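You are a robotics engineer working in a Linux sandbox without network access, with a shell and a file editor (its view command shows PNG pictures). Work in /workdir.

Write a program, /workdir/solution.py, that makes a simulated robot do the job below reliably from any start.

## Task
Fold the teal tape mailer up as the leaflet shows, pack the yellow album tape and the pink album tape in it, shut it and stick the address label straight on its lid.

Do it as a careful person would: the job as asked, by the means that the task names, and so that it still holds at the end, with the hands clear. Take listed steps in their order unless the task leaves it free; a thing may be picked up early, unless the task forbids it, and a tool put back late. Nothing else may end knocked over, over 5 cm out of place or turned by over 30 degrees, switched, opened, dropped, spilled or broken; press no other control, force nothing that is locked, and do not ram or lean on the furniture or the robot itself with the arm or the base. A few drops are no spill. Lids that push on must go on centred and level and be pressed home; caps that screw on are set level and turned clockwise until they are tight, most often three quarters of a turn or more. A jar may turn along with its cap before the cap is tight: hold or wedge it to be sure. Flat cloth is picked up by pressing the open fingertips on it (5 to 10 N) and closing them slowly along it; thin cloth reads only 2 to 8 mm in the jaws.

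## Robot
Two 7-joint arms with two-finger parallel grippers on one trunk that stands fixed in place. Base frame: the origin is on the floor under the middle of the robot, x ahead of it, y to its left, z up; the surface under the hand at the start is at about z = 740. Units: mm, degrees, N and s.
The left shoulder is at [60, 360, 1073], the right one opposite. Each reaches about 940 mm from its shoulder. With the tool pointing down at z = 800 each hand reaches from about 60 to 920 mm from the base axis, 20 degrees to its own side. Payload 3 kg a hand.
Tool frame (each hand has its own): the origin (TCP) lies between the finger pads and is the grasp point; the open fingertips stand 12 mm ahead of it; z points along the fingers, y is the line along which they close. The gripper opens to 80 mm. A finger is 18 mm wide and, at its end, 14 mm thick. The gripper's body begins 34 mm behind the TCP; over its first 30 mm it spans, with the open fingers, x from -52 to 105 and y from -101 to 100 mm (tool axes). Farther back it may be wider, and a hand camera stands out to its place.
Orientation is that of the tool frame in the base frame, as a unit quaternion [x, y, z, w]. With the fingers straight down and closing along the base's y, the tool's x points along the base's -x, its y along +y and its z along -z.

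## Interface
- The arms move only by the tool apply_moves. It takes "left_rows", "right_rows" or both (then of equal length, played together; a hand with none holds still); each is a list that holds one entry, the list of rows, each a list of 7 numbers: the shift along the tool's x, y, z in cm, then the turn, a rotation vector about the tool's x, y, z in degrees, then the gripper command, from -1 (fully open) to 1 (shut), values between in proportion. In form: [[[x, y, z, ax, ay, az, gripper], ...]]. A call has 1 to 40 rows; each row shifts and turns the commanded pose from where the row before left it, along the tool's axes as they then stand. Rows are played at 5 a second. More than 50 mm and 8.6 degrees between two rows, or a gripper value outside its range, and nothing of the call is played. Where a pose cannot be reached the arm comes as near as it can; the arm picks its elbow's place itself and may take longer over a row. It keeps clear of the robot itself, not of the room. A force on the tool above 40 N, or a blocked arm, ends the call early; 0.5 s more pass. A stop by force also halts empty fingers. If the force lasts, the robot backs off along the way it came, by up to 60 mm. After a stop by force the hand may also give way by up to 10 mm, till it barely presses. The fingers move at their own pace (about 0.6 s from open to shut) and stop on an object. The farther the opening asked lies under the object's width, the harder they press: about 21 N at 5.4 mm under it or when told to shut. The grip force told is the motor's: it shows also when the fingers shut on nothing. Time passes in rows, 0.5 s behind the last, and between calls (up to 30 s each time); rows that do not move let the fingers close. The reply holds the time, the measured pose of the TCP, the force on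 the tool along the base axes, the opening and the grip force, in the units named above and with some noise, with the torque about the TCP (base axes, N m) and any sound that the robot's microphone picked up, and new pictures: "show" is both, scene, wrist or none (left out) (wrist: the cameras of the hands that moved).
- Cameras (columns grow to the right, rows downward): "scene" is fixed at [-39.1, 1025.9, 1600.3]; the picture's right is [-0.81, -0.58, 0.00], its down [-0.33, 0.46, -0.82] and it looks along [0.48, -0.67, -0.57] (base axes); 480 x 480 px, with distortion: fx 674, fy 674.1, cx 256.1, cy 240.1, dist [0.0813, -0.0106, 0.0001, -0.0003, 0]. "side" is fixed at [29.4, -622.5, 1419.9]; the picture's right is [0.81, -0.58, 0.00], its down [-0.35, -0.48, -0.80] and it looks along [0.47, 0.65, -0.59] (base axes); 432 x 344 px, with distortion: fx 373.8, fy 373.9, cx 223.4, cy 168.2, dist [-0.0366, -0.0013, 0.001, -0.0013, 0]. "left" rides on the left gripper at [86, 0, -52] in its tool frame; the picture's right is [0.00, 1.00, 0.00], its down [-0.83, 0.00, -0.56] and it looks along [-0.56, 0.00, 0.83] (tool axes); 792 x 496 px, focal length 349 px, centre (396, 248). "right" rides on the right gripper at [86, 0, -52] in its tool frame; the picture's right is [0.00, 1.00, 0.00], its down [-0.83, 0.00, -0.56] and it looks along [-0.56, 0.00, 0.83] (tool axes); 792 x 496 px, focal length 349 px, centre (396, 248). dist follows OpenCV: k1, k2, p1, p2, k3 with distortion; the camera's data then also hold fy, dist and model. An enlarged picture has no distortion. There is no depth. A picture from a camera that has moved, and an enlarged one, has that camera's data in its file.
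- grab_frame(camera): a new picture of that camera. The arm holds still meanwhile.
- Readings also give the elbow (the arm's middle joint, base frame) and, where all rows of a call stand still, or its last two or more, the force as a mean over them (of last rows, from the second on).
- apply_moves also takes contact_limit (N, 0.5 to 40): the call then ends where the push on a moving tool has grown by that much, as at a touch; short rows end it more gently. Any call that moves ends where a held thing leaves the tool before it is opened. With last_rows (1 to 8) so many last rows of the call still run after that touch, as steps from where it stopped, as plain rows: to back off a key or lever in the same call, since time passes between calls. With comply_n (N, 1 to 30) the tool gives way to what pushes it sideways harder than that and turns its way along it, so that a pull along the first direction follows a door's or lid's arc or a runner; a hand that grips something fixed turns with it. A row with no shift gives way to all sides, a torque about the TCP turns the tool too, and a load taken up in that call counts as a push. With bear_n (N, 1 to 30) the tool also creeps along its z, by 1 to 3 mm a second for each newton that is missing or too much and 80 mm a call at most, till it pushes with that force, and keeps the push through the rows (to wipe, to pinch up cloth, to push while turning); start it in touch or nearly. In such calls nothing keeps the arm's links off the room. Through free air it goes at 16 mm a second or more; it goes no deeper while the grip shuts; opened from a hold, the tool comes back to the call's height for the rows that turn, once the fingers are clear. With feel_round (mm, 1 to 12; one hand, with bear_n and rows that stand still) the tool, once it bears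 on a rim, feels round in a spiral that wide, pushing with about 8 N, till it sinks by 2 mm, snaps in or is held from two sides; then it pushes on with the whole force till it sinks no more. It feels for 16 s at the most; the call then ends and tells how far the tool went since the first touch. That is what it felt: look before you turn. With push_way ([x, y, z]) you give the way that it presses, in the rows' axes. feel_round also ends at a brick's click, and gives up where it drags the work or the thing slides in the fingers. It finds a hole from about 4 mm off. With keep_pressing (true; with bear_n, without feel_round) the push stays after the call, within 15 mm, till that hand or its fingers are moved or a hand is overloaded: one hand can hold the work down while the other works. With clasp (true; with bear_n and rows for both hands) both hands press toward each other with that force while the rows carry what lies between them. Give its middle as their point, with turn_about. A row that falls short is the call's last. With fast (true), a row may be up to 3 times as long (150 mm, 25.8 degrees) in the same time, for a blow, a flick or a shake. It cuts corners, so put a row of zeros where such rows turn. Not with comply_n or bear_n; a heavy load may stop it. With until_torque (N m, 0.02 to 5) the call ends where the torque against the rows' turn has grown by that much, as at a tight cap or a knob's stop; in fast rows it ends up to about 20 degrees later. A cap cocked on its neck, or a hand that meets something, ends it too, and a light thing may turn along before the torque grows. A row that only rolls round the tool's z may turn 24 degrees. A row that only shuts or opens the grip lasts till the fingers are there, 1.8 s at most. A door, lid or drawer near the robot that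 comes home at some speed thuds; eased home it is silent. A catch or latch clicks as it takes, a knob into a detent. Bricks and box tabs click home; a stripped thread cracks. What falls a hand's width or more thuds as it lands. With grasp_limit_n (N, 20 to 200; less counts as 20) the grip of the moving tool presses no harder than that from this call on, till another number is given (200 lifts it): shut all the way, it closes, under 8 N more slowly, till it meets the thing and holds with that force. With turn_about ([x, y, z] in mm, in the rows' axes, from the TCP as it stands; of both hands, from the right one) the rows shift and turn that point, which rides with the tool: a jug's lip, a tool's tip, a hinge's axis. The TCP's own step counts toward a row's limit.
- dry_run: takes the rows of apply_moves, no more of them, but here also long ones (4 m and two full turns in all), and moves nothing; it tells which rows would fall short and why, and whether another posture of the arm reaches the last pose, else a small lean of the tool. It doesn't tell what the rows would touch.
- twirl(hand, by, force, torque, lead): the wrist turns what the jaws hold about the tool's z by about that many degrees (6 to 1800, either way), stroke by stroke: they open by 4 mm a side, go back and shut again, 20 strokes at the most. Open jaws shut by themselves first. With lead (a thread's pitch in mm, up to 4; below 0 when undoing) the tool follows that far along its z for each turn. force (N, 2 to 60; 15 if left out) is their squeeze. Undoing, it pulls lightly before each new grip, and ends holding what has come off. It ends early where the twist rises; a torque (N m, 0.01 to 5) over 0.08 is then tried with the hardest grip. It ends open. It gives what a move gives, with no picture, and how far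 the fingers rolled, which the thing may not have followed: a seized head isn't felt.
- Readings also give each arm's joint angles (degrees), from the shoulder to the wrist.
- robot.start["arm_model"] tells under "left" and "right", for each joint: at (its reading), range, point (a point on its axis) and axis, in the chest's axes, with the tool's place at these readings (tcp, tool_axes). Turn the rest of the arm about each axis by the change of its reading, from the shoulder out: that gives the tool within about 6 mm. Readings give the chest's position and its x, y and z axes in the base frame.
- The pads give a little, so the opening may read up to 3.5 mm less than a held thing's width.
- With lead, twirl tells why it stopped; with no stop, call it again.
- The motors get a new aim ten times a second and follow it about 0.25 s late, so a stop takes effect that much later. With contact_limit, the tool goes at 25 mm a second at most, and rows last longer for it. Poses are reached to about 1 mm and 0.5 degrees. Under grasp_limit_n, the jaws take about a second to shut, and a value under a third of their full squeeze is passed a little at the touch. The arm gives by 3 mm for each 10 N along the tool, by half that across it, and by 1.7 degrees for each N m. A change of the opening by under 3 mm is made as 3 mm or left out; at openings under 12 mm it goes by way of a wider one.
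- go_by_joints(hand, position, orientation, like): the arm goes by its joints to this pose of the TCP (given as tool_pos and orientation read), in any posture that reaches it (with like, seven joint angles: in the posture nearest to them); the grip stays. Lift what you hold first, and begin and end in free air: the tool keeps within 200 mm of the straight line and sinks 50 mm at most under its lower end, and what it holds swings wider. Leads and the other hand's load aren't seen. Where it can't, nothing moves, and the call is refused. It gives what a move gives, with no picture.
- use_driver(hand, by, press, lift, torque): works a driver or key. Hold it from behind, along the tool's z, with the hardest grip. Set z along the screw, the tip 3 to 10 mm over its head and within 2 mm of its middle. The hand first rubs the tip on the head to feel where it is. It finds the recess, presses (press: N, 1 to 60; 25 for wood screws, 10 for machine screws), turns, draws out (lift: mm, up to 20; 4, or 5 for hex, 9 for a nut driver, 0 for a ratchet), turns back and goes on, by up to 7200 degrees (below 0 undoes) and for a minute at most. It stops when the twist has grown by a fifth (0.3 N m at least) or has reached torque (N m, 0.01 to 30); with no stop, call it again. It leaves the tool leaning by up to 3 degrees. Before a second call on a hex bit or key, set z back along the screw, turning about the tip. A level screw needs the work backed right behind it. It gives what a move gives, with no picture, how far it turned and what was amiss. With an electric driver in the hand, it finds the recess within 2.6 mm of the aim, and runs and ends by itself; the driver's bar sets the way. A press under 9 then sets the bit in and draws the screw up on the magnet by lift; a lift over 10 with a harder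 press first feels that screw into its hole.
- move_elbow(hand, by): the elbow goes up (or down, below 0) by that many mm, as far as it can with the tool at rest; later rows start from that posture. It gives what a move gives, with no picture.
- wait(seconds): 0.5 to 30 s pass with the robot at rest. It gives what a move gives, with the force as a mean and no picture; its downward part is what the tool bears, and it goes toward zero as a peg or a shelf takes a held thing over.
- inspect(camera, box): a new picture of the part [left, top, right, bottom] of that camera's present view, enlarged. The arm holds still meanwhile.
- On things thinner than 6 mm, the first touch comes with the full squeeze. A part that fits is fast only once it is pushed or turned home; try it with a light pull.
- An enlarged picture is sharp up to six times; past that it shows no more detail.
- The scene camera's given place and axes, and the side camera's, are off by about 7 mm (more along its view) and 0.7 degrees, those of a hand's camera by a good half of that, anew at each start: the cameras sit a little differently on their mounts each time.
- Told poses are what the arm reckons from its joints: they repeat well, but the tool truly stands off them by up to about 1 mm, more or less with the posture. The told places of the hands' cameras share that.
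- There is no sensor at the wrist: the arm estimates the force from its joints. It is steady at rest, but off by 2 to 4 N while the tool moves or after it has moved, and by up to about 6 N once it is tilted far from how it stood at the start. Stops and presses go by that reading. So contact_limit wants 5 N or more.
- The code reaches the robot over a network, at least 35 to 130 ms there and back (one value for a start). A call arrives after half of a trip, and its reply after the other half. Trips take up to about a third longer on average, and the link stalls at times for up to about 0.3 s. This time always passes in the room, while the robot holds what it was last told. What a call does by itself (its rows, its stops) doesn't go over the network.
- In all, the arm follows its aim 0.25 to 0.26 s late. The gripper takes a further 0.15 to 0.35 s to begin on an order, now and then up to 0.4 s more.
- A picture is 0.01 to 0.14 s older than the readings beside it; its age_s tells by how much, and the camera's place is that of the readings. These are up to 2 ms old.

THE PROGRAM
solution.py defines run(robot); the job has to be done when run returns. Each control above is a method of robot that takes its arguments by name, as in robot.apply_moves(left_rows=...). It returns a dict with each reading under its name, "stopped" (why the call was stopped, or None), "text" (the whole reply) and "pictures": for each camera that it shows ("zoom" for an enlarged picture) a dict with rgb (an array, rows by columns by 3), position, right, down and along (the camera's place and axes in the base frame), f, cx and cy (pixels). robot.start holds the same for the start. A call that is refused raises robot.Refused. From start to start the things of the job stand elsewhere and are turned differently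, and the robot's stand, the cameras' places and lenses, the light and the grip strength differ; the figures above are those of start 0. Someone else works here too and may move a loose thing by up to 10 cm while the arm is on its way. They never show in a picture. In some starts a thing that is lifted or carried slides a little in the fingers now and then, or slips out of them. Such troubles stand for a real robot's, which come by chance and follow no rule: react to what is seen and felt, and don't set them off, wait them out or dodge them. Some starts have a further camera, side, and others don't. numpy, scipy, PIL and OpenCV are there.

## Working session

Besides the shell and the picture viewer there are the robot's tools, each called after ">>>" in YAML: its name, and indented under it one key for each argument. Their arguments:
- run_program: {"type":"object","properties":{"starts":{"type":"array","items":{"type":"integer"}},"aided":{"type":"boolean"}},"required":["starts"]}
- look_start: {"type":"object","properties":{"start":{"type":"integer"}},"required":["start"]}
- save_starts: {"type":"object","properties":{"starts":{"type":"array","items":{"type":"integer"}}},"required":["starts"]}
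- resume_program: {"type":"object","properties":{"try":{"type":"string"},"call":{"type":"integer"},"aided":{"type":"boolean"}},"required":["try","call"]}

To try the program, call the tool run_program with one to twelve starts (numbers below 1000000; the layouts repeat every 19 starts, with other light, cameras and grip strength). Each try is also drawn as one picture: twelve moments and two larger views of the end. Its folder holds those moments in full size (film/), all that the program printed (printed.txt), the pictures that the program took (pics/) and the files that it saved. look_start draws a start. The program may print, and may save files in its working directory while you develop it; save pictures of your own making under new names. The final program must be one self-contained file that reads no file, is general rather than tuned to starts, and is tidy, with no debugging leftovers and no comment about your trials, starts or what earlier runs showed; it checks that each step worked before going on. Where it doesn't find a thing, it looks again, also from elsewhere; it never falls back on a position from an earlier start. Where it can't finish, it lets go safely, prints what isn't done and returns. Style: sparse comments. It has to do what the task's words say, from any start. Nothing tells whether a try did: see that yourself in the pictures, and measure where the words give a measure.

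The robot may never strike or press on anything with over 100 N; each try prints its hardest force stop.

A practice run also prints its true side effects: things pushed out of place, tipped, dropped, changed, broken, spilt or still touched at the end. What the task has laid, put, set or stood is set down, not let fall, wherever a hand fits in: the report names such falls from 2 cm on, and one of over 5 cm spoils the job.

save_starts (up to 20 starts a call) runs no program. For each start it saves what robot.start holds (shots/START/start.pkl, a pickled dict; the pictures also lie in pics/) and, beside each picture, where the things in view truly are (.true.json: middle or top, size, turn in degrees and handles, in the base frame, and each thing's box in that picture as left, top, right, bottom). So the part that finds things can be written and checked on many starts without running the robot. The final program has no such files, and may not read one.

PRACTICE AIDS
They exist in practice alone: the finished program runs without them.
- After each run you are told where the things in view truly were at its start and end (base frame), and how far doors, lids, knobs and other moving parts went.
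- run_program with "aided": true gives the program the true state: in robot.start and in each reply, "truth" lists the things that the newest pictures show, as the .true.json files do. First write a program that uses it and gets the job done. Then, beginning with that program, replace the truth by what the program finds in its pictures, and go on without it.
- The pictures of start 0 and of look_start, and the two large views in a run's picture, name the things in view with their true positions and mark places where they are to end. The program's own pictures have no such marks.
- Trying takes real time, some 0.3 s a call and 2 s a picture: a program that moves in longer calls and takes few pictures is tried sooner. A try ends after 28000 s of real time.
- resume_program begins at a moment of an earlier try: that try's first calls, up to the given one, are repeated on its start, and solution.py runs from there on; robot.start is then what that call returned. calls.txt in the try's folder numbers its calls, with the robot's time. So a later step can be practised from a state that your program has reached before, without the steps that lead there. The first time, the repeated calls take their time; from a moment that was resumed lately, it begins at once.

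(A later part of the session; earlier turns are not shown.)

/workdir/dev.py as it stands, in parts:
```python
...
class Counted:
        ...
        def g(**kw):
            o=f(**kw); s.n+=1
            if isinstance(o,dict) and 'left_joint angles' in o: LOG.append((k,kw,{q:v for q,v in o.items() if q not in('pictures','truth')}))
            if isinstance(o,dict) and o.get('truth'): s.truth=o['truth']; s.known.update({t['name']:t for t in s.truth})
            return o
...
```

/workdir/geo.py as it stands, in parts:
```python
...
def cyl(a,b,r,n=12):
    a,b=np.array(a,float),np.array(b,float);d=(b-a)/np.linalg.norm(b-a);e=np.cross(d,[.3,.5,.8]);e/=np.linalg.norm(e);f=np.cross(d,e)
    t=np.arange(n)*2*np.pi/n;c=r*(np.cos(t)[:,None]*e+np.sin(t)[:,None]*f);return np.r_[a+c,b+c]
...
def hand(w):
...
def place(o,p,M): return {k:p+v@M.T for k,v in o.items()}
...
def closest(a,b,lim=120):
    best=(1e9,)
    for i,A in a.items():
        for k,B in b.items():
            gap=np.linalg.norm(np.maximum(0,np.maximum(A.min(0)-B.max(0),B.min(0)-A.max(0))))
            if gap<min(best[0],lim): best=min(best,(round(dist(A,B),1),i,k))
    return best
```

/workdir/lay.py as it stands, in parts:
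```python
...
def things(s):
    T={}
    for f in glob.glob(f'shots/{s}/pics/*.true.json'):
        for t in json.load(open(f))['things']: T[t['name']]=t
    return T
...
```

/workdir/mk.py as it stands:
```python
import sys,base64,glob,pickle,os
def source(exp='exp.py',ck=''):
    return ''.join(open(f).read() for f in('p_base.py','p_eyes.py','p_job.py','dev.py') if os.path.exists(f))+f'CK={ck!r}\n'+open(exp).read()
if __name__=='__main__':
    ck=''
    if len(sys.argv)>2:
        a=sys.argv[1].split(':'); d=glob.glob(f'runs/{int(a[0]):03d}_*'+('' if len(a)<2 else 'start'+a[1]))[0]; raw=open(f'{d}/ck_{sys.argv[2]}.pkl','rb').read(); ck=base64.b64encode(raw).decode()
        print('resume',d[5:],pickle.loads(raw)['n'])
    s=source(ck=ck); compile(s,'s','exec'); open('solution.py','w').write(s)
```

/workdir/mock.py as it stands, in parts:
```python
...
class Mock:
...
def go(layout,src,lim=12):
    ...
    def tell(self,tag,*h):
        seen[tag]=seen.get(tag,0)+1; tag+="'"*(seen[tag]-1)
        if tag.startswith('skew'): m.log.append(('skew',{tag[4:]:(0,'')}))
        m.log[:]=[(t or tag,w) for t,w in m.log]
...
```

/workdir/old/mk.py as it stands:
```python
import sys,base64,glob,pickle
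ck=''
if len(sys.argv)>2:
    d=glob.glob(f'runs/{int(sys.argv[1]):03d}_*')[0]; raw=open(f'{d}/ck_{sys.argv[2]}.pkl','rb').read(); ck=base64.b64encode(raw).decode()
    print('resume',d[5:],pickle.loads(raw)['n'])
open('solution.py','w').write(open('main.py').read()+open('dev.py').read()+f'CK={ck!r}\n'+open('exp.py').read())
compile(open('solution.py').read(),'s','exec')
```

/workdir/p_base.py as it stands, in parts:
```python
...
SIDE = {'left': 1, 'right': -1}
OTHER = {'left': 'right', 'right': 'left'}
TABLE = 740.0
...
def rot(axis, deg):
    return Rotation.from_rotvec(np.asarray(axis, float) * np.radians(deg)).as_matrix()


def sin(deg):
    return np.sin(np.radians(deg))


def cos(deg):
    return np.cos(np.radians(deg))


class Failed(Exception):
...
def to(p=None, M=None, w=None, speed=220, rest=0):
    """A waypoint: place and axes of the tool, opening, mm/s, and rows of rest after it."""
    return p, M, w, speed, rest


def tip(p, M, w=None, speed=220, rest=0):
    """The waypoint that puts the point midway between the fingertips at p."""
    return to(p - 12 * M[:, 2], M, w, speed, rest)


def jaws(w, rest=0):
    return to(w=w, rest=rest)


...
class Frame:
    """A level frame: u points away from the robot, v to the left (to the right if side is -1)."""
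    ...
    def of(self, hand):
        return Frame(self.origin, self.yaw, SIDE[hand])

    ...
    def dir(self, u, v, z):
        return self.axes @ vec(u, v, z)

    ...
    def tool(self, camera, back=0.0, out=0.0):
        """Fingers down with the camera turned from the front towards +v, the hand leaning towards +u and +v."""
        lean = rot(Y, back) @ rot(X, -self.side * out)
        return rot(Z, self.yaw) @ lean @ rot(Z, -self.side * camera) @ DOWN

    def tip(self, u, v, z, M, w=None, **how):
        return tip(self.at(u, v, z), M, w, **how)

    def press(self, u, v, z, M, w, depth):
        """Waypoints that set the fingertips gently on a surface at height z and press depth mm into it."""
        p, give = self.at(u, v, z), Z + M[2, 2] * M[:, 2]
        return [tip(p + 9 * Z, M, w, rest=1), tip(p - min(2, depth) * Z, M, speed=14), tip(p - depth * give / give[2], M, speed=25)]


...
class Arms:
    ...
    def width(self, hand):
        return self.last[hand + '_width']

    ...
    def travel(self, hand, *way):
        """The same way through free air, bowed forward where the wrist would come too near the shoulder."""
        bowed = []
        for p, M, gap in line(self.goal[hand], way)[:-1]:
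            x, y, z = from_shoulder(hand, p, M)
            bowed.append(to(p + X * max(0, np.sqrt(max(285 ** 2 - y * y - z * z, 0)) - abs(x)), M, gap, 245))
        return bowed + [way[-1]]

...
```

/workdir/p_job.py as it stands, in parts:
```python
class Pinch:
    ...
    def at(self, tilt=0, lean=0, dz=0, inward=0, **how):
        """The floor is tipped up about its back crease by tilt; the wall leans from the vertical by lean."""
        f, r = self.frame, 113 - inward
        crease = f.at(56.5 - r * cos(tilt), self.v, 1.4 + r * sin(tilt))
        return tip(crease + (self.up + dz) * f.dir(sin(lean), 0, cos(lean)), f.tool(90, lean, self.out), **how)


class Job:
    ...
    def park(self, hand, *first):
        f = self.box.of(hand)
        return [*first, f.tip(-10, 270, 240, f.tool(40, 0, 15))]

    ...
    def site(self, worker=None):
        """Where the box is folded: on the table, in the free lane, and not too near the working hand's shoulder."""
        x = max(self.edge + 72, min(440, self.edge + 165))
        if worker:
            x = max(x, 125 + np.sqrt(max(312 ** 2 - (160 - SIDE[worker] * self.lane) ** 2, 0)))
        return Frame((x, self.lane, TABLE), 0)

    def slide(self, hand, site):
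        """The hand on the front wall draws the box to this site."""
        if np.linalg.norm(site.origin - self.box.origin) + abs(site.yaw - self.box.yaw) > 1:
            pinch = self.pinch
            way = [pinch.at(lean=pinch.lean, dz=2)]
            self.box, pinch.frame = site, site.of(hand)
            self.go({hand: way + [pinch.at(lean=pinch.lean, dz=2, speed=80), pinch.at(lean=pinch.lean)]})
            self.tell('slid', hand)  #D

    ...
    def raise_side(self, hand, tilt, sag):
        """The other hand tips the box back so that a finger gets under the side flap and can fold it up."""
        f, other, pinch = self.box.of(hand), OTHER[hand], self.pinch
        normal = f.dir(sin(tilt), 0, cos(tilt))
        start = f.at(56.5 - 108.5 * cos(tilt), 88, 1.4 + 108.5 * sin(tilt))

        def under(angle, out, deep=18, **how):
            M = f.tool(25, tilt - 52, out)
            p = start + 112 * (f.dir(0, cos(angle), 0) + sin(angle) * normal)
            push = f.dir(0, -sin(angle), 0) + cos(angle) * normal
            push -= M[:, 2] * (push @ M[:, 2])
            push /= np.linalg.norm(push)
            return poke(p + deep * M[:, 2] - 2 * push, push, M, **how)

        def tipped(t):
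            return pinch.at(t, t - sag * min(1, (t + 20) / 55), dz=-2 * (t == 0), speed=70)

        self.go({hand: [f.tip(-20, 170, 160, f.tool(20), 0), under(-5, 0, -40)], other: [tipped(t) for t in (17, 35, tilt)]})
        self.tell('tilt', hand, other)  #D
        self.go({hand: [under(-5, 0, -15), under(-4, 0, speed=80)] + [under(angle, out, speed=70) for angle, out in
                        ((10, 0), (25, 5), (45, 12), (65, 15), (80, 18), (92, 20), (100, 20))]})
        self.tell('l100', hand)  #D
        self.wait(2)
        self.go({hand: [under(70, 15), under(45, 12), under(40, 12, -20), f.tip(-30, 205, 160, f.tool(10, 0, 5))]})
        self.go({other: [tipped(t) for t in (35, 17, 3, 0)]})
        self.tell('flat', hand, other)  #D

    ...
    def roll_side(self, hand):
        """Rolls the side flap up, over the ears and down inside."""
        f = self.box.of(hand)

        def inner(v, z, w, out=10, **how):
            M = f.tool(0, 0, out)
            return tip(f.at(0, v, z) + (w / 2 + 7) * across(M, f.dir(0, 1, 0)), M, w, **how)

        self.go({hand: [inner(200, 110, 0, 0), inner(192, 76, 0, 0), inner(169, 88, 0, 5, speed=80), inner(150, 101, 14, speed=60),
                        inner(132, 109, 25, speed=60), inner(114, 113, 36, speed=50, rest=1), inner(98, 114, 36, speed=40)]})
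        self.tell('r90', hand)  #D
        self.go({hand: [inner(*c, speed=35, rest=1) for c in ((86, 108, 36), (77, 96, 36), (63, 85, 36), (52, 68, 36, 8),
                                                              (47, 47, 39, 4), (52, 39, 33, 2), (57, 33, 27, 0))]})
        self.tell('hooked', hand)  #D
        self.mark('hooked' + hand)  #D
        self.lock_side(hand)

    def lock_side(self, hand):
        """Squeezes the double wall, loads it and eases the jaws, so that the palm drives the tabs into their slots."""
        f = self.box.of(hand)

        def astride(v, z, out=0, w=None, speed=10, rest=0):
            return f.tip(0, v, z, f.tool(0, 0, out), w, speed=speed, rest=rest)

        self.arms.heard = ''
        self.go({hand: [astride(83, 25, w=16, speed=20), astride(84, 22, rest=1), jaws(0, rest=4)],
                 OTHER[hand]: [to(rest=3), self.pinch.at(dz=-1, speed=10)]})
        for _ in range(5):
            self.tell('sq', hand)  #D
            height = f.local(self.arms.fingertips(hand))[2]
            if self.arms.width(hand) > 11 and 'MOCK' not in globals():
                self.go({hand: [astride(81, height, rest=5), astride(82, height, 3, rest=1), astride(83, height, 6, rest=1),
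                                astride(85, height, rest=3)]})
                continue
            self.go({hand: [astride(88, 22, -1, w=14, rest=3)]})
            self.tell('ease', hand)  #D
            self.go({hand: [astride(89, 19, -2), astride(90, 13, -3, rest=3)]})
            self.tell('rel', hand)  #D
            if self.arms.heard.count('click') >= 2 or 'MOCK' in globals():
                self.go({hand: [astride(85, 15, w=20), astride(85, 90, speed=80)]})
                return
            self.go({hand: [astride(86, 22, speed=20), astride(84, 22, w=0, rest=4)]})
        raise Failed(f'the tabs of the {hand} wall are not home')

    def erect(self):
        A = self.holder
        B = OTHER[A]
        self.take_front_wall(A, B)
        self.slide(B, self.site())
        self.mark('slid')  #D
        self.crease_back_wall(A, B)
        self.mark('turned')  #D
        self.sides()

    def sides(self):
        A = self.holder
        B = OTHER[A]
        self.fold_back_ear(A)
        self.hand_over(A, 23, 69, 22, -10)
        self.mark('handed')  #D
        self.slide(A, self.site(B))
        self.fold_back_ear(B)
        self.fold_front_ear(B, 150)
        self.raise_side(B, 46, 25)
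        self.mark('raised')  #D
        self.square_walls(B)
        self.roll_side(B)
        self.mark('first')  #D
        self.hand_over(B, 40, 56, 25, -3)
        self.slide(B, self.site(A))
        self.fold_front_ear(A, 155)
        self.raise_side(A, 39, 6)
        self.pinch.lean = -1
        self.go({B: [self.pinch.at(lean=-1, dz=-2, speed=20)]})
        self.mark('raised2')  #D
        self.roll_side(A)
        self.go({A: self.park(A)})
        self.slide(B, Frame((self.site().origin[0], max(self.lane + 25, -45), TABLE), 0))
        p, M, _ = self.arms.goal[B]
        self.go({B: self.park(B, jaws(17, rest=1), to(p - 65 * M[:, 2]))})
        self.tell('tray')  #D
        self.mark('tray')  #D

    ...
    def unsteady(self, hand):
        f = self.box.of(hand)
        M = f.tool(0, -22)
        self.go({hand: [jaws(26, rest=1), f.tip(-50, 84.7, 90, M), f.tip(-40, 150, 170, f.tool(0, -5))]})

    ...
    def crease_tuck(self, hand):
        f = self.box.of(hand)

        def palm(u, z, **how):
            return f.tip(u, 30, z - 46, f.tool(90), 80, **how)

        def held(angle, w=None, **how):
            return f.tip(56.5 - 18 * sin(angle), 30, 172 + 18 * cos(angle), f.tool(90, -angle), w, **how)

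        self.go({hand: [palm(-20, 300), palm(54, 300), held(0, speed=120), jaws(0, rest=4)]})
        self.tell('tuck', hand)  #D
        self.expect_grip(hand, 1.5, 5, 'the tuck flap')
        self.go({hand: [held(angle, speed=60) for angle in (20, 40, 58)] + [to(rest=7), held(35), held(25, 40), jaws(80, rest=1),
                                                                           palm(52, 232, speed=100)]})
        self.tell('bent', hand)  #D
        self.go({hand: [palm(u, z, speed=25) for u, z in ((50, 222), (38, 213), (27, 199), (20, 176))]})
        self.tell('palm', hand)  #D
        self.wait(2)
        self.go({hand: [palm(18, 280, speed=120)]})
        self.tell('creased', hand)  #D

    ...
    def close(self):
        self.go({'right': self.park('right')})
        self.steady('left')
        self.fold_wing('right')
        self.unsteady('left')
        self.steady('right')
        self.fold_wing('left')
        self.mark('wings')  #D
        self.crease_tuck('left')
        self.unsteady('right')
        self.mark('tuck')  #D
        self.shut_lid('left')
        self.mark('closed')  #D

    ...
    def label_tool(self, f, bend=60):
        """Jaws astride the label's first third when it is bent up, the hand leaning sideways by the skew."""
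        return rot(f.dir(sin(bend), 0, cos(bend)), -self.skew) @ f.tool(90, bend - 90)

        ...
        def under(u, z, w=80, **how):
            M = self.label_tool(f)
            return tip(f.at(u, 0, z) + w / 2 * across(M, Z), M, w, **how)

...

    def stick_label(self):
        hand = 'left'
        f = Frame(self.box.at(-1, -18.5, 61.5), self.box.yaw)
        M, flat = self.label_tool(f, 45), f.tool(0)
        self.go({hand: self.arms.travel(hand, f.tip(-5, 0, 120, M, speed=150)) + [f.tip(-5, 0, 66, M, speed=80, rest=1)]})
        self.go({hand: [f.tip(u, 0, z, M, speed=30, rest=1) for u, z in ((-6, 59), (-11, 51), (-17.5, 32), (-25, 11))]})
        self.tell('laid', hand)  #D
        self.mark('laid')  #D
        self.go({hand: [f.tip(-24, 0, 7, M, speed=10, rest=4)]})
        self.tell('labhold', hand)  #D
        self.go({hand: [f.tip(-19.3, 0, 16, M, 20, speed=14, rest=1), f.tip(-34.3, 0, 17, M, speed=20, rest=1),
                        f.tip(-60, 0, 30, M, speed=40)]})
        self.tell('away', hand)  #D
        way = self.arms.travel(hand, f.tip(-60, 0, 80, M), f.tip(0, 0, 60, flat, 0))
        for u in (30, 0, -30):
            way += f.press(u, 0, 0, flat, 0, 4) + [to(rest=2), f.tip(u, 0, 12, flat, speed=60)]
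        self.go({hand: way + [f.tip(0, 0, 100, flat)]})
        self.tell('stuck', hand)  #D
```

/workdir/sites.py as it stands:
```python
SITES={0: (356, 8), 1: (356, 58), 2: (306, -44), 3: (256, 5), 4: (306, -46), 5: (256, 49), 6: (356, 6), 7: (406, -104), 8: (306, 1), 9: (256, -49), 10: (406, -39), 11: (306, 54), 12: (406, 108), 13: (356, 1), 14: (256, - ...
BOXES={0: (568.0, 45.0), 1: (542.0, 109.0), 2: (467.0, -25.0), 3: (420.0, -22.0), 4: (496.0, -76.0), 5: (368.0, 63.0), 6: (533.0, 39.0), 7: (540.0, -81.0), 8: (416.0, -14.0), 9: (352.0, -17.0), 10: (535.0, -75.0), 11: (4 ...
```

>>> resume_program:
  try: "075_start15"
  call: 62
  aided: true

```text
start 15: the program ran to its end; ended at 221 s after 12 calls; force stops 0; side effects: tape mailer front is still touched; picture: runs/077_start15/film.png
truly, at the start (base frame, mm): teal tape mailer middle [386.0, -57.0, 741.0], turned -97.0 degrees; yellow album tape middle [417.0, -445.0, 783.0], turned 135.0 degrees; teal tape mailer inside top [390.0, -57.0, 743.0], turned -97.0 degrees; pink album tape middle [367.0, -494.0, 783.0], turned 135.0 degrees; address label middle [274.0, 281.0, 815.0], turned -69.0 degrees; pickup leaflet middle [626.0, -470.0, 873.0], turned 90.0 degrees; teal tape mailer left lid wing middle [570.0, 21.0, 741.0], turned to 0.0 degrees (shut 90.0, open 0.0); teal tape mailer left back ear middle [485.0, 42.0, 741.0], turned to 0.0 degrees (shut 90.0, open 0.0); teal tape mailer lid middle [558.0, -78.0, 741.0], turned to -0.0 degrees (shut 90.0, open 0.0); power tube middle [435.0, -607.0, 794.0], turned -90.0 degrees; mailer leaflet middle [595.0, 274.0, 873.0], turned -88.0 degrees; teal tape mailer tuck flap middle [639.0, -88.0, 741.0], turned to -0.0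 degrees (shut 90.0, open 0.0); teal tape mailer back wall middle [473.0, -67.0, 741.0], turned to -0.0 degrees (shut 90.0, open 0.0); blue pole magnet middle [765.0, 28.0, 759.0], turned 90.0 degrees; blue pole magnet middle [765.0, 55.0, 759.0], turned 90.0 degrees; red pole magnet middle [765.0, 1.0, 759.0], turned 90.0 degrees
truly, at the end (base frame, mm): teal tape mailer middle [370.0, -101.0, 742.0], turned -90.0 degrees; yellow album tape middle [417.0, -445.0, 783.0], turned 135.0 degrees; teal tape mailer inside top [374.0, -101.0, 743.0], turned -90.0 degrees; pink album tape middle [367.0, -494.0, 783.0], turned 135.0 degrees; address label middle [274.0, 281.0, 815.0], turned -69.0 degrees; teal tape mailer left wall top middle [370.0, -16.0, 803.0], turned to 84.9 degrees (shut 90.0, open 0.0); teal tape mailer left lid wing middle [428.0, -2.0, 858.0], turned to -0.8 degrees (shut 90.0, open 0.0); teal tape mailer right inner wall middle [369.0, -182.0, 773.0], turned to 97.1 degrees (shut 90.0, open 0.0); teal tape mailer right wall top middle [369.0, -186.0, 803.0], turned to 82.2 degrees (shut 90.0, open 0.0); teal tape mailer front wall middle [314.0, -101.0, 772.0], turned to 90.6 degrees (shut 90.0, open 0.0); teal tape mailer right outer wall middle [369.0, -189.0, 772.0], turned to 89.6 degrees (shut 90.0, open 0.0); teal tape mailer left inner wall middle [370.0, -19.0, 773.0], turned to 94.4 degrees (shut 90.0, open 0.0); teal tape mailer left outer wall middle [370.0, -12.0, 772.0], turned to 89.6 degrees (shut 90.0, open 0.0); teal tape mailer left back ear middle [402.0, -16.0, 771.0], turned to 89.5 degrees (shut 90.0, open 0.0); teal tape mailer left front ear middle [339.0, -16.0, 770.0], turned to 89.5 degrees (shut 90.0, open 0.0);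 teal tape mailer right back ear middle [401.0, -186.0, 771.0], turned to 89.5 degrees (shut 90.0, open 0.0)
truly, parts that move: teal tape mailer left lid wing turns from 90 (shut) to 0 (open) degrees: 0 at the start, -0.8 to 0 on the way, -0.8 at the end; teal tape mailer left back ear turns from 90 (shut) to 0 (open) degrees: 0 at the start, 0 to 90 on the way, 89.5 at the end; teal tape mailer lid turns from 90 (shut) to 0 (open) degrees: -0 at the start, -0 to 0.1 on the way, 0.1 at the end; teal tape mailer tuck flap turns from 90 (shut) to 0 (open) degrees: -0 at the start, -0 to -0 on the way, -0 at the end; teal tape mailer back wall turns from 90 (shut) to 0 (open) degrees: -0 at the start, -0 to 89.2 on the way, 89.2 at the end; teal tape mailer right inner wall turns from 90 (shut) to 0 (open) degrees: 97.1 at the start, 97.1 to 97.1 on the way, 97.1 at the end; teal tape mailer right wall top turns from 90 (shut) to 0 (open) degrees: 82.2 at the start, 82.2 to 82.2 on the way, 82.2 at the end; teal tape mailer front wall turns from 90 (shut) to 0 (open) degrees: 89 at the start, 89 to 90.6 on the way, 90.6 at the end
```

```bash
cd /workdir; cut -c1-140 runs/077*/trace.txt
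```

```text
r90 #63 t200 L(1,124,109.3) F(0,1,0) w35.7 box(-1,0,2) y0 t0 liw=3 low=83 lwt=10 riw=97 rwt=82
hook #64 t205 L(-0,75,37.0) F(0,-2,3) w36.7 box(-1,-1,1) y0 t0 liw=39 low=90 lwt=99 riw=97 rwt=82
[ck hook #64]
low #65 t207 L(0,77,26.2) F(-0,-2,0) w36.7 box(-1,0,1) y0 t0 bw=88 liw=52 lwt=99 riw=97 rwt=82
sq #66 t208 L(1,80,25.2) F(-1,1,3) w20.7 box(-1,-1,2) y0 t0 bw=88 liw=84 lwt=82 riw=97 rwt=82
o0 #67 t209 L(0,84,25.5) F(2,0,2) w9.2 box(-1,-1,1) y0 t0 liw=110 lwt=71 riw=97 rwt=82
o5 #68 t211 L(0,84,25.4) F(1,-2,3) w10.2 box(-2,0,1) y0 t0 liw=110 lwt=70 riw=97 rwt=82
o0 #69 t212 L(1,85,24.9) F(0,-2,3) w9.5 box(-1,0,2) y0 t0 liw=102 lwt=78 riw=97 rwt=82
[ck sq #69]
ease #70 t215 L(-0,91,24.6) F(-1,-7,-1) w16.0 box(-1,3,2) y0 t0 liw=101 lwt=80 riw=97 rwt=82
z21 #71 t216 L(-0,91,23.2) F(-1,-8,2) w15.6 box(-1,3,1) y0 t0 liw=100 lwt=80 riw=97 rwt=82 heard: click, click
z17 #72 t217 L(-0,91,19.2) F(-1,-6,3) w15.6 box(-1,2,1) y0 t0 bw=89 liw=100 lwt=80 riw=97 rwt=82
z13 #73 t218 L(0,91,18.8) F(-1,-3,13) w15.3 box(-1,2,1) y0 t0 liw=98 lwt=83 riw=97 rwt=82
up #74 t221 L(1,86,90.0) F(-0,0,-1) w20.4 box(-1,-1,2) y0 t0 liw=94 lwt=85 riw=97 rwt=82
```

```bash
cd /workdir && python3 - <<'E'
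s=open('p_job.py').read()
s=s.replace("M = f.tool(25, tilt - 52, out)","M = f.tool(25, tilt - 49, out)").replace("p = start + 112 *","p = start + 96 *")
s=s.replace("[f.tip(-20, 170, 160, f.tool(20), 0), under(-5, 0, -40)]","[f.tip(-20, 160, 160, f.tool(20, 0, -5), 0), under(-5, -10, -40)]")
s=s.replace("""[under(-5, 0, -15), under(-4, 0, speed=80)] + [under(angle, out, speed=70) for angle, out in
                        ((10, 0), (25, 5), (45, 12), (65, 15), (80, 18), (92, 20), (100, 20))]""","""[under(-5, -10, -15), under(-5, -10, speed=80)] + [under(angle, out, speed=70) for angle, out in
                        ((10, -8), (25, 0), (45, 8), (65, 15), (80, 18), (92, 20), (100, 20))]""")
s=s.replace("[under(70, 15), under(45, 12), under(40, 12, -20), f.tip(-30, 205, 160, f.tool(10, 0, 5))]","[under(70, 15), under(45, 8), under(40, 8, -20), f.tip(-20, 195, 160, f.tool(10))]")
s=s.replace("self.raise_side(B, 46, 25)","self.raise_side(B, 44, 25)")
s=s.replace("""(47, 47, 39, 4), (52, 39, 33, 2), (57, 33, 27, 0))]})""","""(47, 47, 39, 4), (50, 36, 36, 0), (52, 23, 36, -6))]})""")
a=s.index("    def lock_side"); b=s.index("    def erect")
s=s[:a]+'''    def lock_side(self, hand):
        """A rolling squeeze brings the tabs over their slots; the inner finger keeps them there while the palm presses."""
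        f, other = self.box.of(hand), OTHER[hand]

        def astride(v, out, z=24, w=None, speed=10, rest=0):
            return f.tip(0, v, z, f.tool(0, 0, out), w, speed=speed, rest=rest)

        self.arms.heard = ''
        for attempt in range(5):
            self.go({hand: [astride(79, -6, w=0, speed=25, rest=3), astride(82, -3), astride(83, 0, rest=2), astride(84, 6, rest=2)]})
            self.tell('sq', hand)  #D
            self.go({hand: [astride(85, 0, rest=3)], other: [self.pinch.at(dz=-1, speed=10)]})
            self.tell('sq0', hand)  #D
            if self.arms.width(hand) < 11:
                self.go({hand: [jaws(14, rest=2), astride(93 + attempt, -2, rest=2), astride(93 + attempt, -2, 12, rest=3)]})
                self.tell('press', hand)  #D
            if self.arms.heard.count('click') >= 2 or 'MOCK' in globals():
                self.go({hand: [astride(86, 0, 21, 20, 20), astride(85, 0, 90, speed=80)]})
                return
            self.go({hand: [astride(83, 0, w=22, speed=20), astride(80, -6, speed=20)]})
        raise Failed(f'the tabs of the {hand} wall are not home')

'''+s[b:]
s=s.replace("125 + np.sqrt(max(312 ** 2 - (160 - SIDE[worker] * self.lane) ** 2, 0)))","min(self.edge + 175, 125 + np.sqrt(max(330 ** 2 - (160 - SIDE[worker] * self.lane) ** 2, 0))))")
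open('p_job.py','w').write(s)
E
cat sites.py e_full.py > exp.py; echo 'def rest(j): pass' >> exp.py; LIM=12 ONLY="tilt l100 flat hooked sq sq0 press r90 square u97" python3 mock.py exp.py | cut -c1-300
```

```text
hooked | arms blk-body [18x 0:9]; arms body-blk [7:6]
sq | arms blk-body [18x 0:11]; arms body-blk [7:8]
tilt' | R:pickup l6 [3:10 5:2 9:10 14:10 15:10 16:2]; nearR  [15:-7]
hooked' | arms l6-l5p [14:3]
sq' | arms l6-l5p [14:5]
tilt | nearR  [15:-22]
l100 | nearR  [15:-20]
flat | nearR  [15:6]
flat' | nearR  [15:-22]
r90' | nearR  [15:-17]
sq0' | nearR  [15:-14]
```

```bash
cd /workdir && python3 - <<'E'
s=open('p_job.py').read()
a=s.index("        x = max(self.edge + 72"); b=s.index("    def slide")
s=s[:a]+'''        x = max(self.edge + 72, min(465 if worker else 440, self.edge + 165))
        if worker == 'right':
            x = max(x, 125 + np.sqrt(max(312 ** 2 - (160 + self.lane) ** 2, 0)))
        return Frame((x, self.lane, TABLE), 0)

'''+s[b:]
s=s.replace("(52, 23, 36, -6)","(52, 23, 36, -5)").replace("astride(79, -6,","astride(79, -5,").replace("astride(80, -6,","astride(80, -5,")
open('p_job.py','w').write(s)
E
LIM=6 python3 mock.py exp.py | cut -c1-300; grep -A8 'ck handed' runs/075_start15/trace.txt | cut -c1-150
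```

```text
be | L:labelfe cam [5:1]; L:labelfe l5p [15:5]
be140 | L:labelfe cam [5:4]
be1' | R:pinkalb l5p [5:1 16:5]; R:picksup body [15:2]
fe' | L:labelfe body [5:6]
off | R:pickup body [7:3]
pinch | nearR  [8:4 15:-3]
T138 | R:pickup l6 [8:4 11:5 17:5]
tilt' | R j6 [9:2 15:6]; reachR  [9:-26 15:-1]; nearR  [15:-7]
tray | R j6 [14]; reachR  [14:-93]; nearR  [15:-28]
hop | nearR  [15:6]
scoop | nearR  [15:-3]
stood | nearR  [15:1]
turned | nearR  [15:-34]
be1 | L:labelfe l5p [15:2]
handed | nearR  [15:-20]
be' | nearR  [15:-19]; R:picksup body [15]; R:pinkalb l5p [16:4]
slid'' | nearR  [15:-26]
flat' | nearR  [15:-22]
r90' | nearR  [15:-17]
sq0' | nearR  [15:-14]
slid''' | nearR  [15:-19]
[ck handed #27]
slid #28 t94 L(-60,70,23.8) F(-0,-0,0) w3.1 box(1,-1,2) y0 t1 bw=70 fw=79 lbe=73
be #29 t97 R(60,-106,37.3) F(1,-0,1) w79.9 box(1,-1,2) y0 t1 bw=71 fw=79 lbe=73
be1 #30 t99 R(-6,-92,38.6) F(3,-2,0) w60.2 box(-0,-1,2) y0 t0 fw=80 lbe=73 rbe=67
be140 #31 t104 R(34,-72,44.0) F(2,-2,0) w0.0 box(2,0,2) y1 t1 bw=72 fw=79 lbe=73 rbe=131
bef #33 t109 R(-0,-111,88.1) F(2,-1,-0) w0.0 box(1,-1,2) y0 t1 fw=79 lbe=73 rbe=74
fe #34 t113 R(-28,-67,38.4) F(2,-3,2) w0.0 box(2,0,2) y1 t1 bw=72 fw=79 lbe=73 rbe=74 rfe=143
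fef #36 t118 R(-1,-111,88.3) F(0,0,0) w0.0 box(1,-1,2) y0 t0 fw=79 lbe=73 rbe=74 rfe=82
tilt #37 t120 R(-47,-199,109.6) F(1,-1,2) w0.0 L(-14,69,104.3) F(0,-1,-0) w3.1 box(17,-2,43) y0 t47 bw=68 fw=64 lbe=73 rfe=82
```

```bash
cd /workdir && cat old/s8.py | tail -22 | cut -c1-220; python3 - <<'E'
from lay import things
for s in range(19):
    t=things(s)['address label']; print(s,[round(a) for a in t['centre'][:2]],round(t['yaw']+90),end=' | ')
E
```

```text
    N=b.tool(0)
    j.go({g:[tip(b.at(17,0,25),N)]})
    for u in (30,0,-30):
        j.go({g:press(b,u,0,N,0,0,4)+[to(rest=2)]}); j.tell('press',g); lab(j,'p',F)
        j.go({g:[tip(b.at(u,0,12),N,speed=60)]})
    j.go({g:[tip(b.at(0,0,100),N)]}); j.snap(g); lab(j,'end',F)
def stick(j):
    h,g='left','right'; f=Frame(j.box.at(-1,-18.5,61.5),j.box.yaw); M=f.tool(90,-45); b=f.of(g); N=b.tool(170,38)
    F=Frame(f.origin*[1,1,0]+[0,0,740],f.yaw)
    j.go({h:[tip(f.at(-5,0,110),M),tip(f.at(-5,0,66),M,speed=80,rest=1)],g:[tip(b.at(90,120,150),b.tool(130,20),0),tip(b.at(110,40,100),N)]}); lab(j,'over',F)
    for u,z in ((-6,59),(-11,51),(-17.5,32),(-26.3,11.5)):
        j.go({h:[tip(f.at(u,0,z),M,speed=30,rest=1)]}); lab(j,f'z{z}',F)
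    j.go({g:[tip(b.at(55,0,45),N)]+press(b,17,0,N,0,5.5,5)}); j.tell('hold',g); j.mark('laid'); j.snap(h)
    j.go({h:[tip(f.at(-26.3+7,0,12+7),M,20,speed=14,rest=1)]}); lab(j,'open',F); j.snap(h)
    j.go({h:[tip(f.at(-26.3+7-15,0,12+7),M,speed=20,rest=1)]}); lab(j,'back',F); j.snap(h)
    j.go({h:[tip(f.at(-60,0,30),M,speed=40),tip(f.at(-100,160,140),f.tool(70,-20))]}); lab(j,'away',F)
    N=b.tool(170)
    j.go({g:[tip(b.at(17,0,25),N)]})
    for u in (30,0,-30):
        j.go({g:press(b,u,0,N,0,0,4)+[to(rest=2)]}); j.tell('press',g); lab(j,'p',F)
        j.go({g:[tip(b.at(u,0,12),N,speed=60)]})
    j.go({g:[tip(b.at(0,0,100),N)]}); j.snap(g); lab(j,'end',F)
0 [470, 382] 5 | 1 [562, 399] 14 | 2 [462, 330] 30 | 3 [374, 387] -35 | 4 [415, 279] 3 | 5 [355, 348] 16 | 6 [482, 345] -3 | 7 [498, 280] -14 | 8 [394, 393] -3 | 9 [395, 273] 0 | 10 [546, 353] -32 | 11 [489, 433] -22 | 12 [545, 454] 8 | 13 [460, 348] -5 | 14 [405, 247] -12 | 15 [274, 281] 21 | 16 [343, 410] -3 | 17 [428, 400] -6 | 18 [462, 344] -22 | 
```

```bash
cd /workdir && cat geo.py | head -60; cat kin.py | head -40
```

```text
import numpy as np,itertools
from scipy.optimize import nnls
from kin import *
def boxp(x,y,z): return np.array(list(itertools.product(x,y,z)),float)
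def cyl(a,b,r,n=12):
    a,b=np.array(a,float),np.array(b,float);d=(b-a)/np.linalg.norm(b-a);e=np.cross(d,[.3,.5,.8]);e/=np.linalg.norm(e);f=np.cross(d,e)
    t=np.arange(n)*2*np.pi/n;c=r*(np.cos(t)[:,None]*e+np.sin(t)[:,None]*f);return np.r_[a+c,b+c]
def dist(A,B):
    D=(A[:,None]-B[None]).reshape(-1,3);big=1e4
    w,_=nnls(np.r_[D.T,np.full((1,len(D)),big)],np.array([0,0,0,big]));return np.linalg.norm(D.T@w/w.sum())
def hand(w):
    o={}
    for s,n in((1,'f+'),(-1,'f-')):
        o[n]=boxp((-9,9),(s*w/2,s*(w/2+14)),(12,-5.3))
        o[n+'u']=np.r_[boxp((-9,9),(s*w/2,s*(w/2+14)),(-5.3,)),boxp((-10,10),(s*w/2,s*(w/2+26.5)),(-23,-35))]
    o['body']=np.r_[boxp((-19,19),(-101,100),(-35,)),boxp((-22,22),(-103,100),(-60,-95)),boxp((-31,31),(-30,30),(-60,-100))]
    o['cam']=boxp((70,105),(-18,18),(-36,-70))
    o['blk']=boxp((-52,-20),(-23,23),(-38,-83))
    o['brk']=boxp((20,90),(-10,10),(-62,-75))
    o['l7']=cyl((0,0,-100),(0,0,-160),44)
    return o
def place(o,p,M): return {k:p+v@M.T for k,v in o.items()}
def arm(K,q,w,sgn=None):
    sgn=sgn or (-1 if K.P[0,1]>0 else 1)
    x,M,P,A=K.fk(q);o=place(hand(w),x,M)
    y=A[5]*sgn;z=P[5]-P[3];a=A[4]*np.sign(A[4]@z)
    t=-M[:,2];c7=x+t*210
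    o['l6a']=cyl(c7-t*50,c7+t*82,46);o['l6b']=cyl(P[5]-y*44,P[5]+y*56,48)
    o['l6']=np.r_[o.pop('l6a'),o.pop('l6b')]
    o['l5p']=np.r_[cyl(P[5]+y*55,P[5]+y*125,50),cyl(P[5]-a*140+y*50,P[5]-a*140+y*100,25)]
    o['l5']=cyl(P[5]-a*170,P[5]-a*330,56)
    return o
def closest(a,b,lim=120):
    best=(1e9,)
    for i,A in a.items():
        for k,B in b.items():
            gap=np.linalg.norm(np.maximum(0,np.maximum(A.min(0)-B.max(0),B.min(0)-A.max(0))))
            if gap<min(best[0],lim): best=min(best,(round(dist(A,B),1),i,k))
    return best
import numpy as np,pickle
from scipy.spatial.transform import Rotation as R
S=pickle.load(open('/workdir/shots/0/start.pkl','rb'))
def rodr(a,t):
    K=np.array([[0,-a[2],a[1]],[a[2],0,-a[0]],[-a[1],a[0],0]]);return np.eye(3)+np.sin(t)*K+(1-np.cos(t))*K@K
class Kin:
    def __init__(s,h,start=S):
        m=start['arm_model'][h];s.at=np.array(m['at']);s.rng=np.array(m['range']);c=np.array([0,0,1073.])
        s.P=np.array(m['point'])+c;s.A=np.array(m['axis']);s.A/=np.linalg.norm(s.A,axis=1)[:,None]
        s.tcp=np.array(m['tcp'])+c;s.T=R.from_matrix(np.array(m['tool_axes']).T).as_matrix()
    def fk(s,q):
        M=np.eye(3);t=np.zeros(3);P=[];A=[]
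        for i in range(7):
            P.append(M@s.P[i]+t);A.append(M@s.A[i])
            Q=rodr(s.A[i],np.radians(q[i]-s.at[i]));t=t+M@(s.P[i]-Q@s.P[i]);M=M@Q
        return M@s.tcp+t,M@s.T,np.array(P),np.array(A)
    def ik(s,p,M,q,it=60,q0=None):
        q=np.array(q,float)
        for _ in range(it):
            x,N,P,A=s.fk(q);e=np.r_[(p-x)/300,R.from_matrix(M@N.T).as_rotvec()]
            if np.linalg.norm(e)<1e-4:break
            J=np.r_[np.cross(A,x-P).T/300,A.T]
            m=np.minimum(q-s.rng[:,0],s.rng[:,1]-q);w=np.clip(m/25,0.02,1)
            Jw=J*w;d=w*(Jw.T@np.linalg.solve(Jw@Jw.T+1e-4*np.eye(6),e))
            d*=min(1,0.3/np.abs(d).max());q=np.clip(q+np.degrees(d),s.rng[:,0],s.rng[:,1])
        return q,np.linalg.norm(e)
    def track(s,p,M,q,n=12):
        x,N,_,_=s.fk(q);rv=R.from_matrix(M@N.T).as_rotvec()
        for k in range(1,n+1): q,e=s.ik(x+(p-x)*k/n,R.from_rotvec(rv*k/n).as_matrix()@N,q,25)
        return q,e
def lower(K,q,by):
    p,M,P,A=K.fk(q);z0=P[3][2];q=np.array(q,float)
    for _ in range(400):
        x,N,P,A=K.fk(q)
        if (P[3][2]-z0)*np.sign(by)>=abs(by): break
        J=np.r_[np.cross(A,x-P).T/300,A.T];n=np.linalg.svd(J)[2][-1]
        g=np.cross(A[:3],P[3]-P[:3])@n[:3] if False else sum(n[i]*np.cross(A[i],P[3]-P[i]) for i in range(3))
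        s=np.sign(g[2]*by) if abs(g[2])>40 or by>0 else np.sign(g[1]*K.P[0,1])
        r,e=K.ik(p,M,q+s*n*1.5,20)
        if e>1e-3: break
```

```bash
cd /workdir && cat > /tmp/hs.py <<'E'
import sys; sys.path.insert(0,'/workdir')
from geo import *
exec(open('/workdir/p_base.py').read())
def H(wp,w):
    p,M=wp[:2];o=place(hand(w),p,M);t=-M[:,2];o['l6']=cyl(p+t*160,p+t*292,60);return o
f=Frame((-1,-18.5,61.5),0);g=Frame((0,0,0),0,-1)
def L(skew):
    M=rot(f.dir(sin(45),0,cos(45)),-skew)@f.tool(90,-45)
    return [H(f.tip(-24,0,9,M),0),H(f.tip(-19,0,16,M),20)]
Ls={s:L(s) for s in(-35,-25,-15,0,20,40)}
for name,(u,v,z) in dict(wall=(35,85,64),label=(32,36,62)).items():
  res=[]
  for cam in(0,30,60,90,120,150,180):
    for back in(0,15,30):
      for out in(0,15,30,45):
        R_=H(g.tip(u,v,z,g.tool(cam,back,out)),0)
        d=[min(closest(a,R_,60)[0] for a in Ls[s]) for s in Ls]
        res.append((np.minimum(d,25).sum()-back*.5-out*.3,cam,back,out,[int(min(x,60)) for x in d]))
  print(name,*[r[1:] for r in sorted(res)[::-1][:7]],sep='\n')
E
python3 /tmp/hs.py
```

```text
wall
(120, 15, 45, [25, 35, 40, 52, 60, 60])
(180, 30, 30, [25, 35, 43, 51, 55, 55])
(150, 30, 30, [26, 35, 43, 55, 60, 60])
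(150, 15, 45, [20, 30, 38, 53, 60, 60])
(150, 30, 15, [18, 27, 35, 46, 59, 60])
(120, 15, 30, [14, 25, 35, 46, 60, 60])
(150, 15, 30, [14, 24, 31, 45, 60, 60])
label
(150, 30, 45, [10, 19, 27, 37, 40, 39])
(180, 30, 45, [8, 16, 24, 34, 38, 35])
(150, 30, 30, [4, 13, 21, 32, 40, 39])
(180, 30, 30, [1, 9, 17, 27, 37, 30])
(150, 15, 45, [0, 8, 16, 27, 38, 38])
(150, 30, 0, [5, 13, 14, 15, 21, 23])
(180, 30, 15, [1, 8, 14, 20, 28, 25])
```

```bash
cd /workdir && python3 - <<'E'
s=open('p_job.py').read()
a=s.index("    def stick_label")
s=s[:a]+'''    def stick_label(self):
        """Lays the label on from its far end; the right hand holds the box while the finger comes off the glue."""
        hand = 'left'
        f, g = Frame(self.box.at(-1, -18.5, 61.5), self.box.yaw), self.box.of('right')
        M, N, flat = self.label_tool(f, 45), g.tool(120, 10, 40), f.tool(0)
        touch = 62 + 9 * abs(N[2, 0]) + 14 * abs(N[2, 1])
        self.go({hand: self.arms.travel(hand, f.tip(-5, 0, 120, M, speed=150)) + [f.tip(-5, 0, 66, M, speed=80, rest=1)]})
        self.go({hand: [f.tip(u, 0, z, M, speed=30, rest=1) for u, z in ((-6, 59), (-11, 51), (-17.5, 32), (-25, 11))]})
        self.tell('laid', hand)  #D
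        self.mark('laid')  #D
        self.go({'right': [g.tip(25, 180, 150, g.tool(100, 0, 35), 0), g.tip(28, 100, 105, N)] + g.press(28, 68, touch, N, 0, 5)})
        self.tell('labhold', 'right')  #D
        self.go({hand: [f.tip(-18, 0, 18, M, 20, speed=14, rest=1), f.tip(-34, 0, 18, M, speed=20, rest=1),
                        f.tip(-60, 0, 22, M, speed=40), f.tip(-75, 10, 60, M)]})
        self.tell('away', hand)  #D
        self.go({'right': self.park('right', g.tip(28, 100, 105, N, speed=80), g.tip(25, 180, 150, g.tool(100, 0, 35)))})
        way = self.arms.travel(hand, f.tip(-50, 10, 80, M), f.tip(30, 0, 60, flat, 0))
        for u in (30, 0, -30):
            way += f.press(u, 0, 0, flat, 0, 4) + [to(rest=2), f.tip(u, 0, 12, flat, speed=60)]
        self.go({hand: way + [f.tip(0, 0, 100, flat)]})
        self.tell('stuck', hand)  #D
'''
open('p_job.py','w').write(s)
E
cat sites.py e_full.py > exp.py; LIM=10 ONLY="labhold away stuck" python3 mock.py exp.py | cut -c1-330; python3 mk.py
```

```text
away | L j6 [2:9 12:0]; arms body-blk [5:4 15:4]; arms l5p-l6 [7:8]; nearL  [8:-10 12:-2 16:-67 17:-23]; L j5 [8:9]; reachL  [16:-27]; L j2 [16]
stuck | reachL  [2:-1 7:-1 12:-89]; nearL  [8:1 16:-45 17:-12]; L j5 [12 16:8]; arms l5p-body [12]; arms l5-l5 [14]; nearR  [15:9]
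labhold | arms body-blk [5 9:10 14:10 15]; reachR  [14:-82]; R j5 [14]; nearR  [15:9]
```

```bash
cd /workdir && python3 - <<'E'
s=open('p_job.py').read()
s=s.replace("g.tool(120, 10, 40)","g.tool(125, 15, 42)").replace("g.tip(28, 100, 105, N","g.tip(42, 100, 100, N").replace("g.press(28, 68,","g.press(32, 68,").replace("g.tip(25, 180, 150, g.tool(100, 0, 35)","g.tip(35, 190, 130, g.tool(100, 0, 35)")
s=s.replace("""        self.crease_tuck('left')
        self.unsteady('right')
""","""        self.crease_tuck('left')
        self.box = Frame((self.box.origin[0], max(self.lane - 80, -45), TABLE), 0)
        self.unsteady('right')
""")
s=s.replace("""        self.go({hand: [jaws(26, rest=1), f.tip(-50, 84.7, 90, M), f.tip(-40, 150, 170, f.tool(0, -5))]})""","""        self.go({hand: [f.tip(-34, 84.7, 40, M, speed=60, rest=1), jaws(26, rest=1), f.tip(-50, 84.7, 90, M), f.tip(-40, 150, 170, f.tool(0, -5))]})""")
s=s.replace("""        self.go({hand: [palm(18, 280, speed=120)]})""","""        self.go({hand: [palm(18, 290, speed=120)]})""")
open('p_job.py','w').write(s)
E
cat sites.py e_full.py > exp.py; LIM=8 ONLY="lean c48 c68 shut closed laid labhold away stuck end" python3 mock.py exp.py | cut -c1-330; python3 mk.py
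```

```text
laid | nearL  [14x 0:-17]; L j6 [2 12:1]; L j5 [16]; reachL  [16:-26]
away | L j6 [2]; reachL  [16:-27]; L j5 [16]
stuck | L j6 [2 12]; reachL  [2:-18 7:-1 12:-119]; arms l5-l5 [14]
lean | R:tapehol cam [3:8 5 17]; R j7 [8:0 10:6 12:5 17]; R j5 [14]; arms body-l6 [14]; reachR  [14:-19]; R:pickup l5p [14:2]; nearR  [15:-31]
closed | R:tapehol cam [5:5 17:5]; R j6 [14]; R:pickup l5p [14]; reachR  [14:-93]; nearR  [15:-3]
labhold | arms body-blk [5:6 15:6]; reachR  [14:-104]; R j5 [14]; R:pickup l5p [14:5]
end | reachL  [12:-105]; L j5 [12]
c68 | L j1 [15:8]
```

```bash
cd /workdir && python3 - <<'E'
s=open('p_job.py').read()
s=s.replace("max(self.lane - 80, -45), TABLE)","max(self.lane - 80, self.rack[1] + 300, -45), TABLE)")
open('p_job.py','w').write(s)
s=open('e_full.py').read()
s=s.replace("    far={","    j.rack=np.mean([j.true(c+' album tape')['centre'] for c in('yellow','pink')],0)\n    far={")
open('e_full.py','w').write(s)
E
cat sites.py e_full.py > exp.py; python3 mk.py
```

```text
(no output)
```

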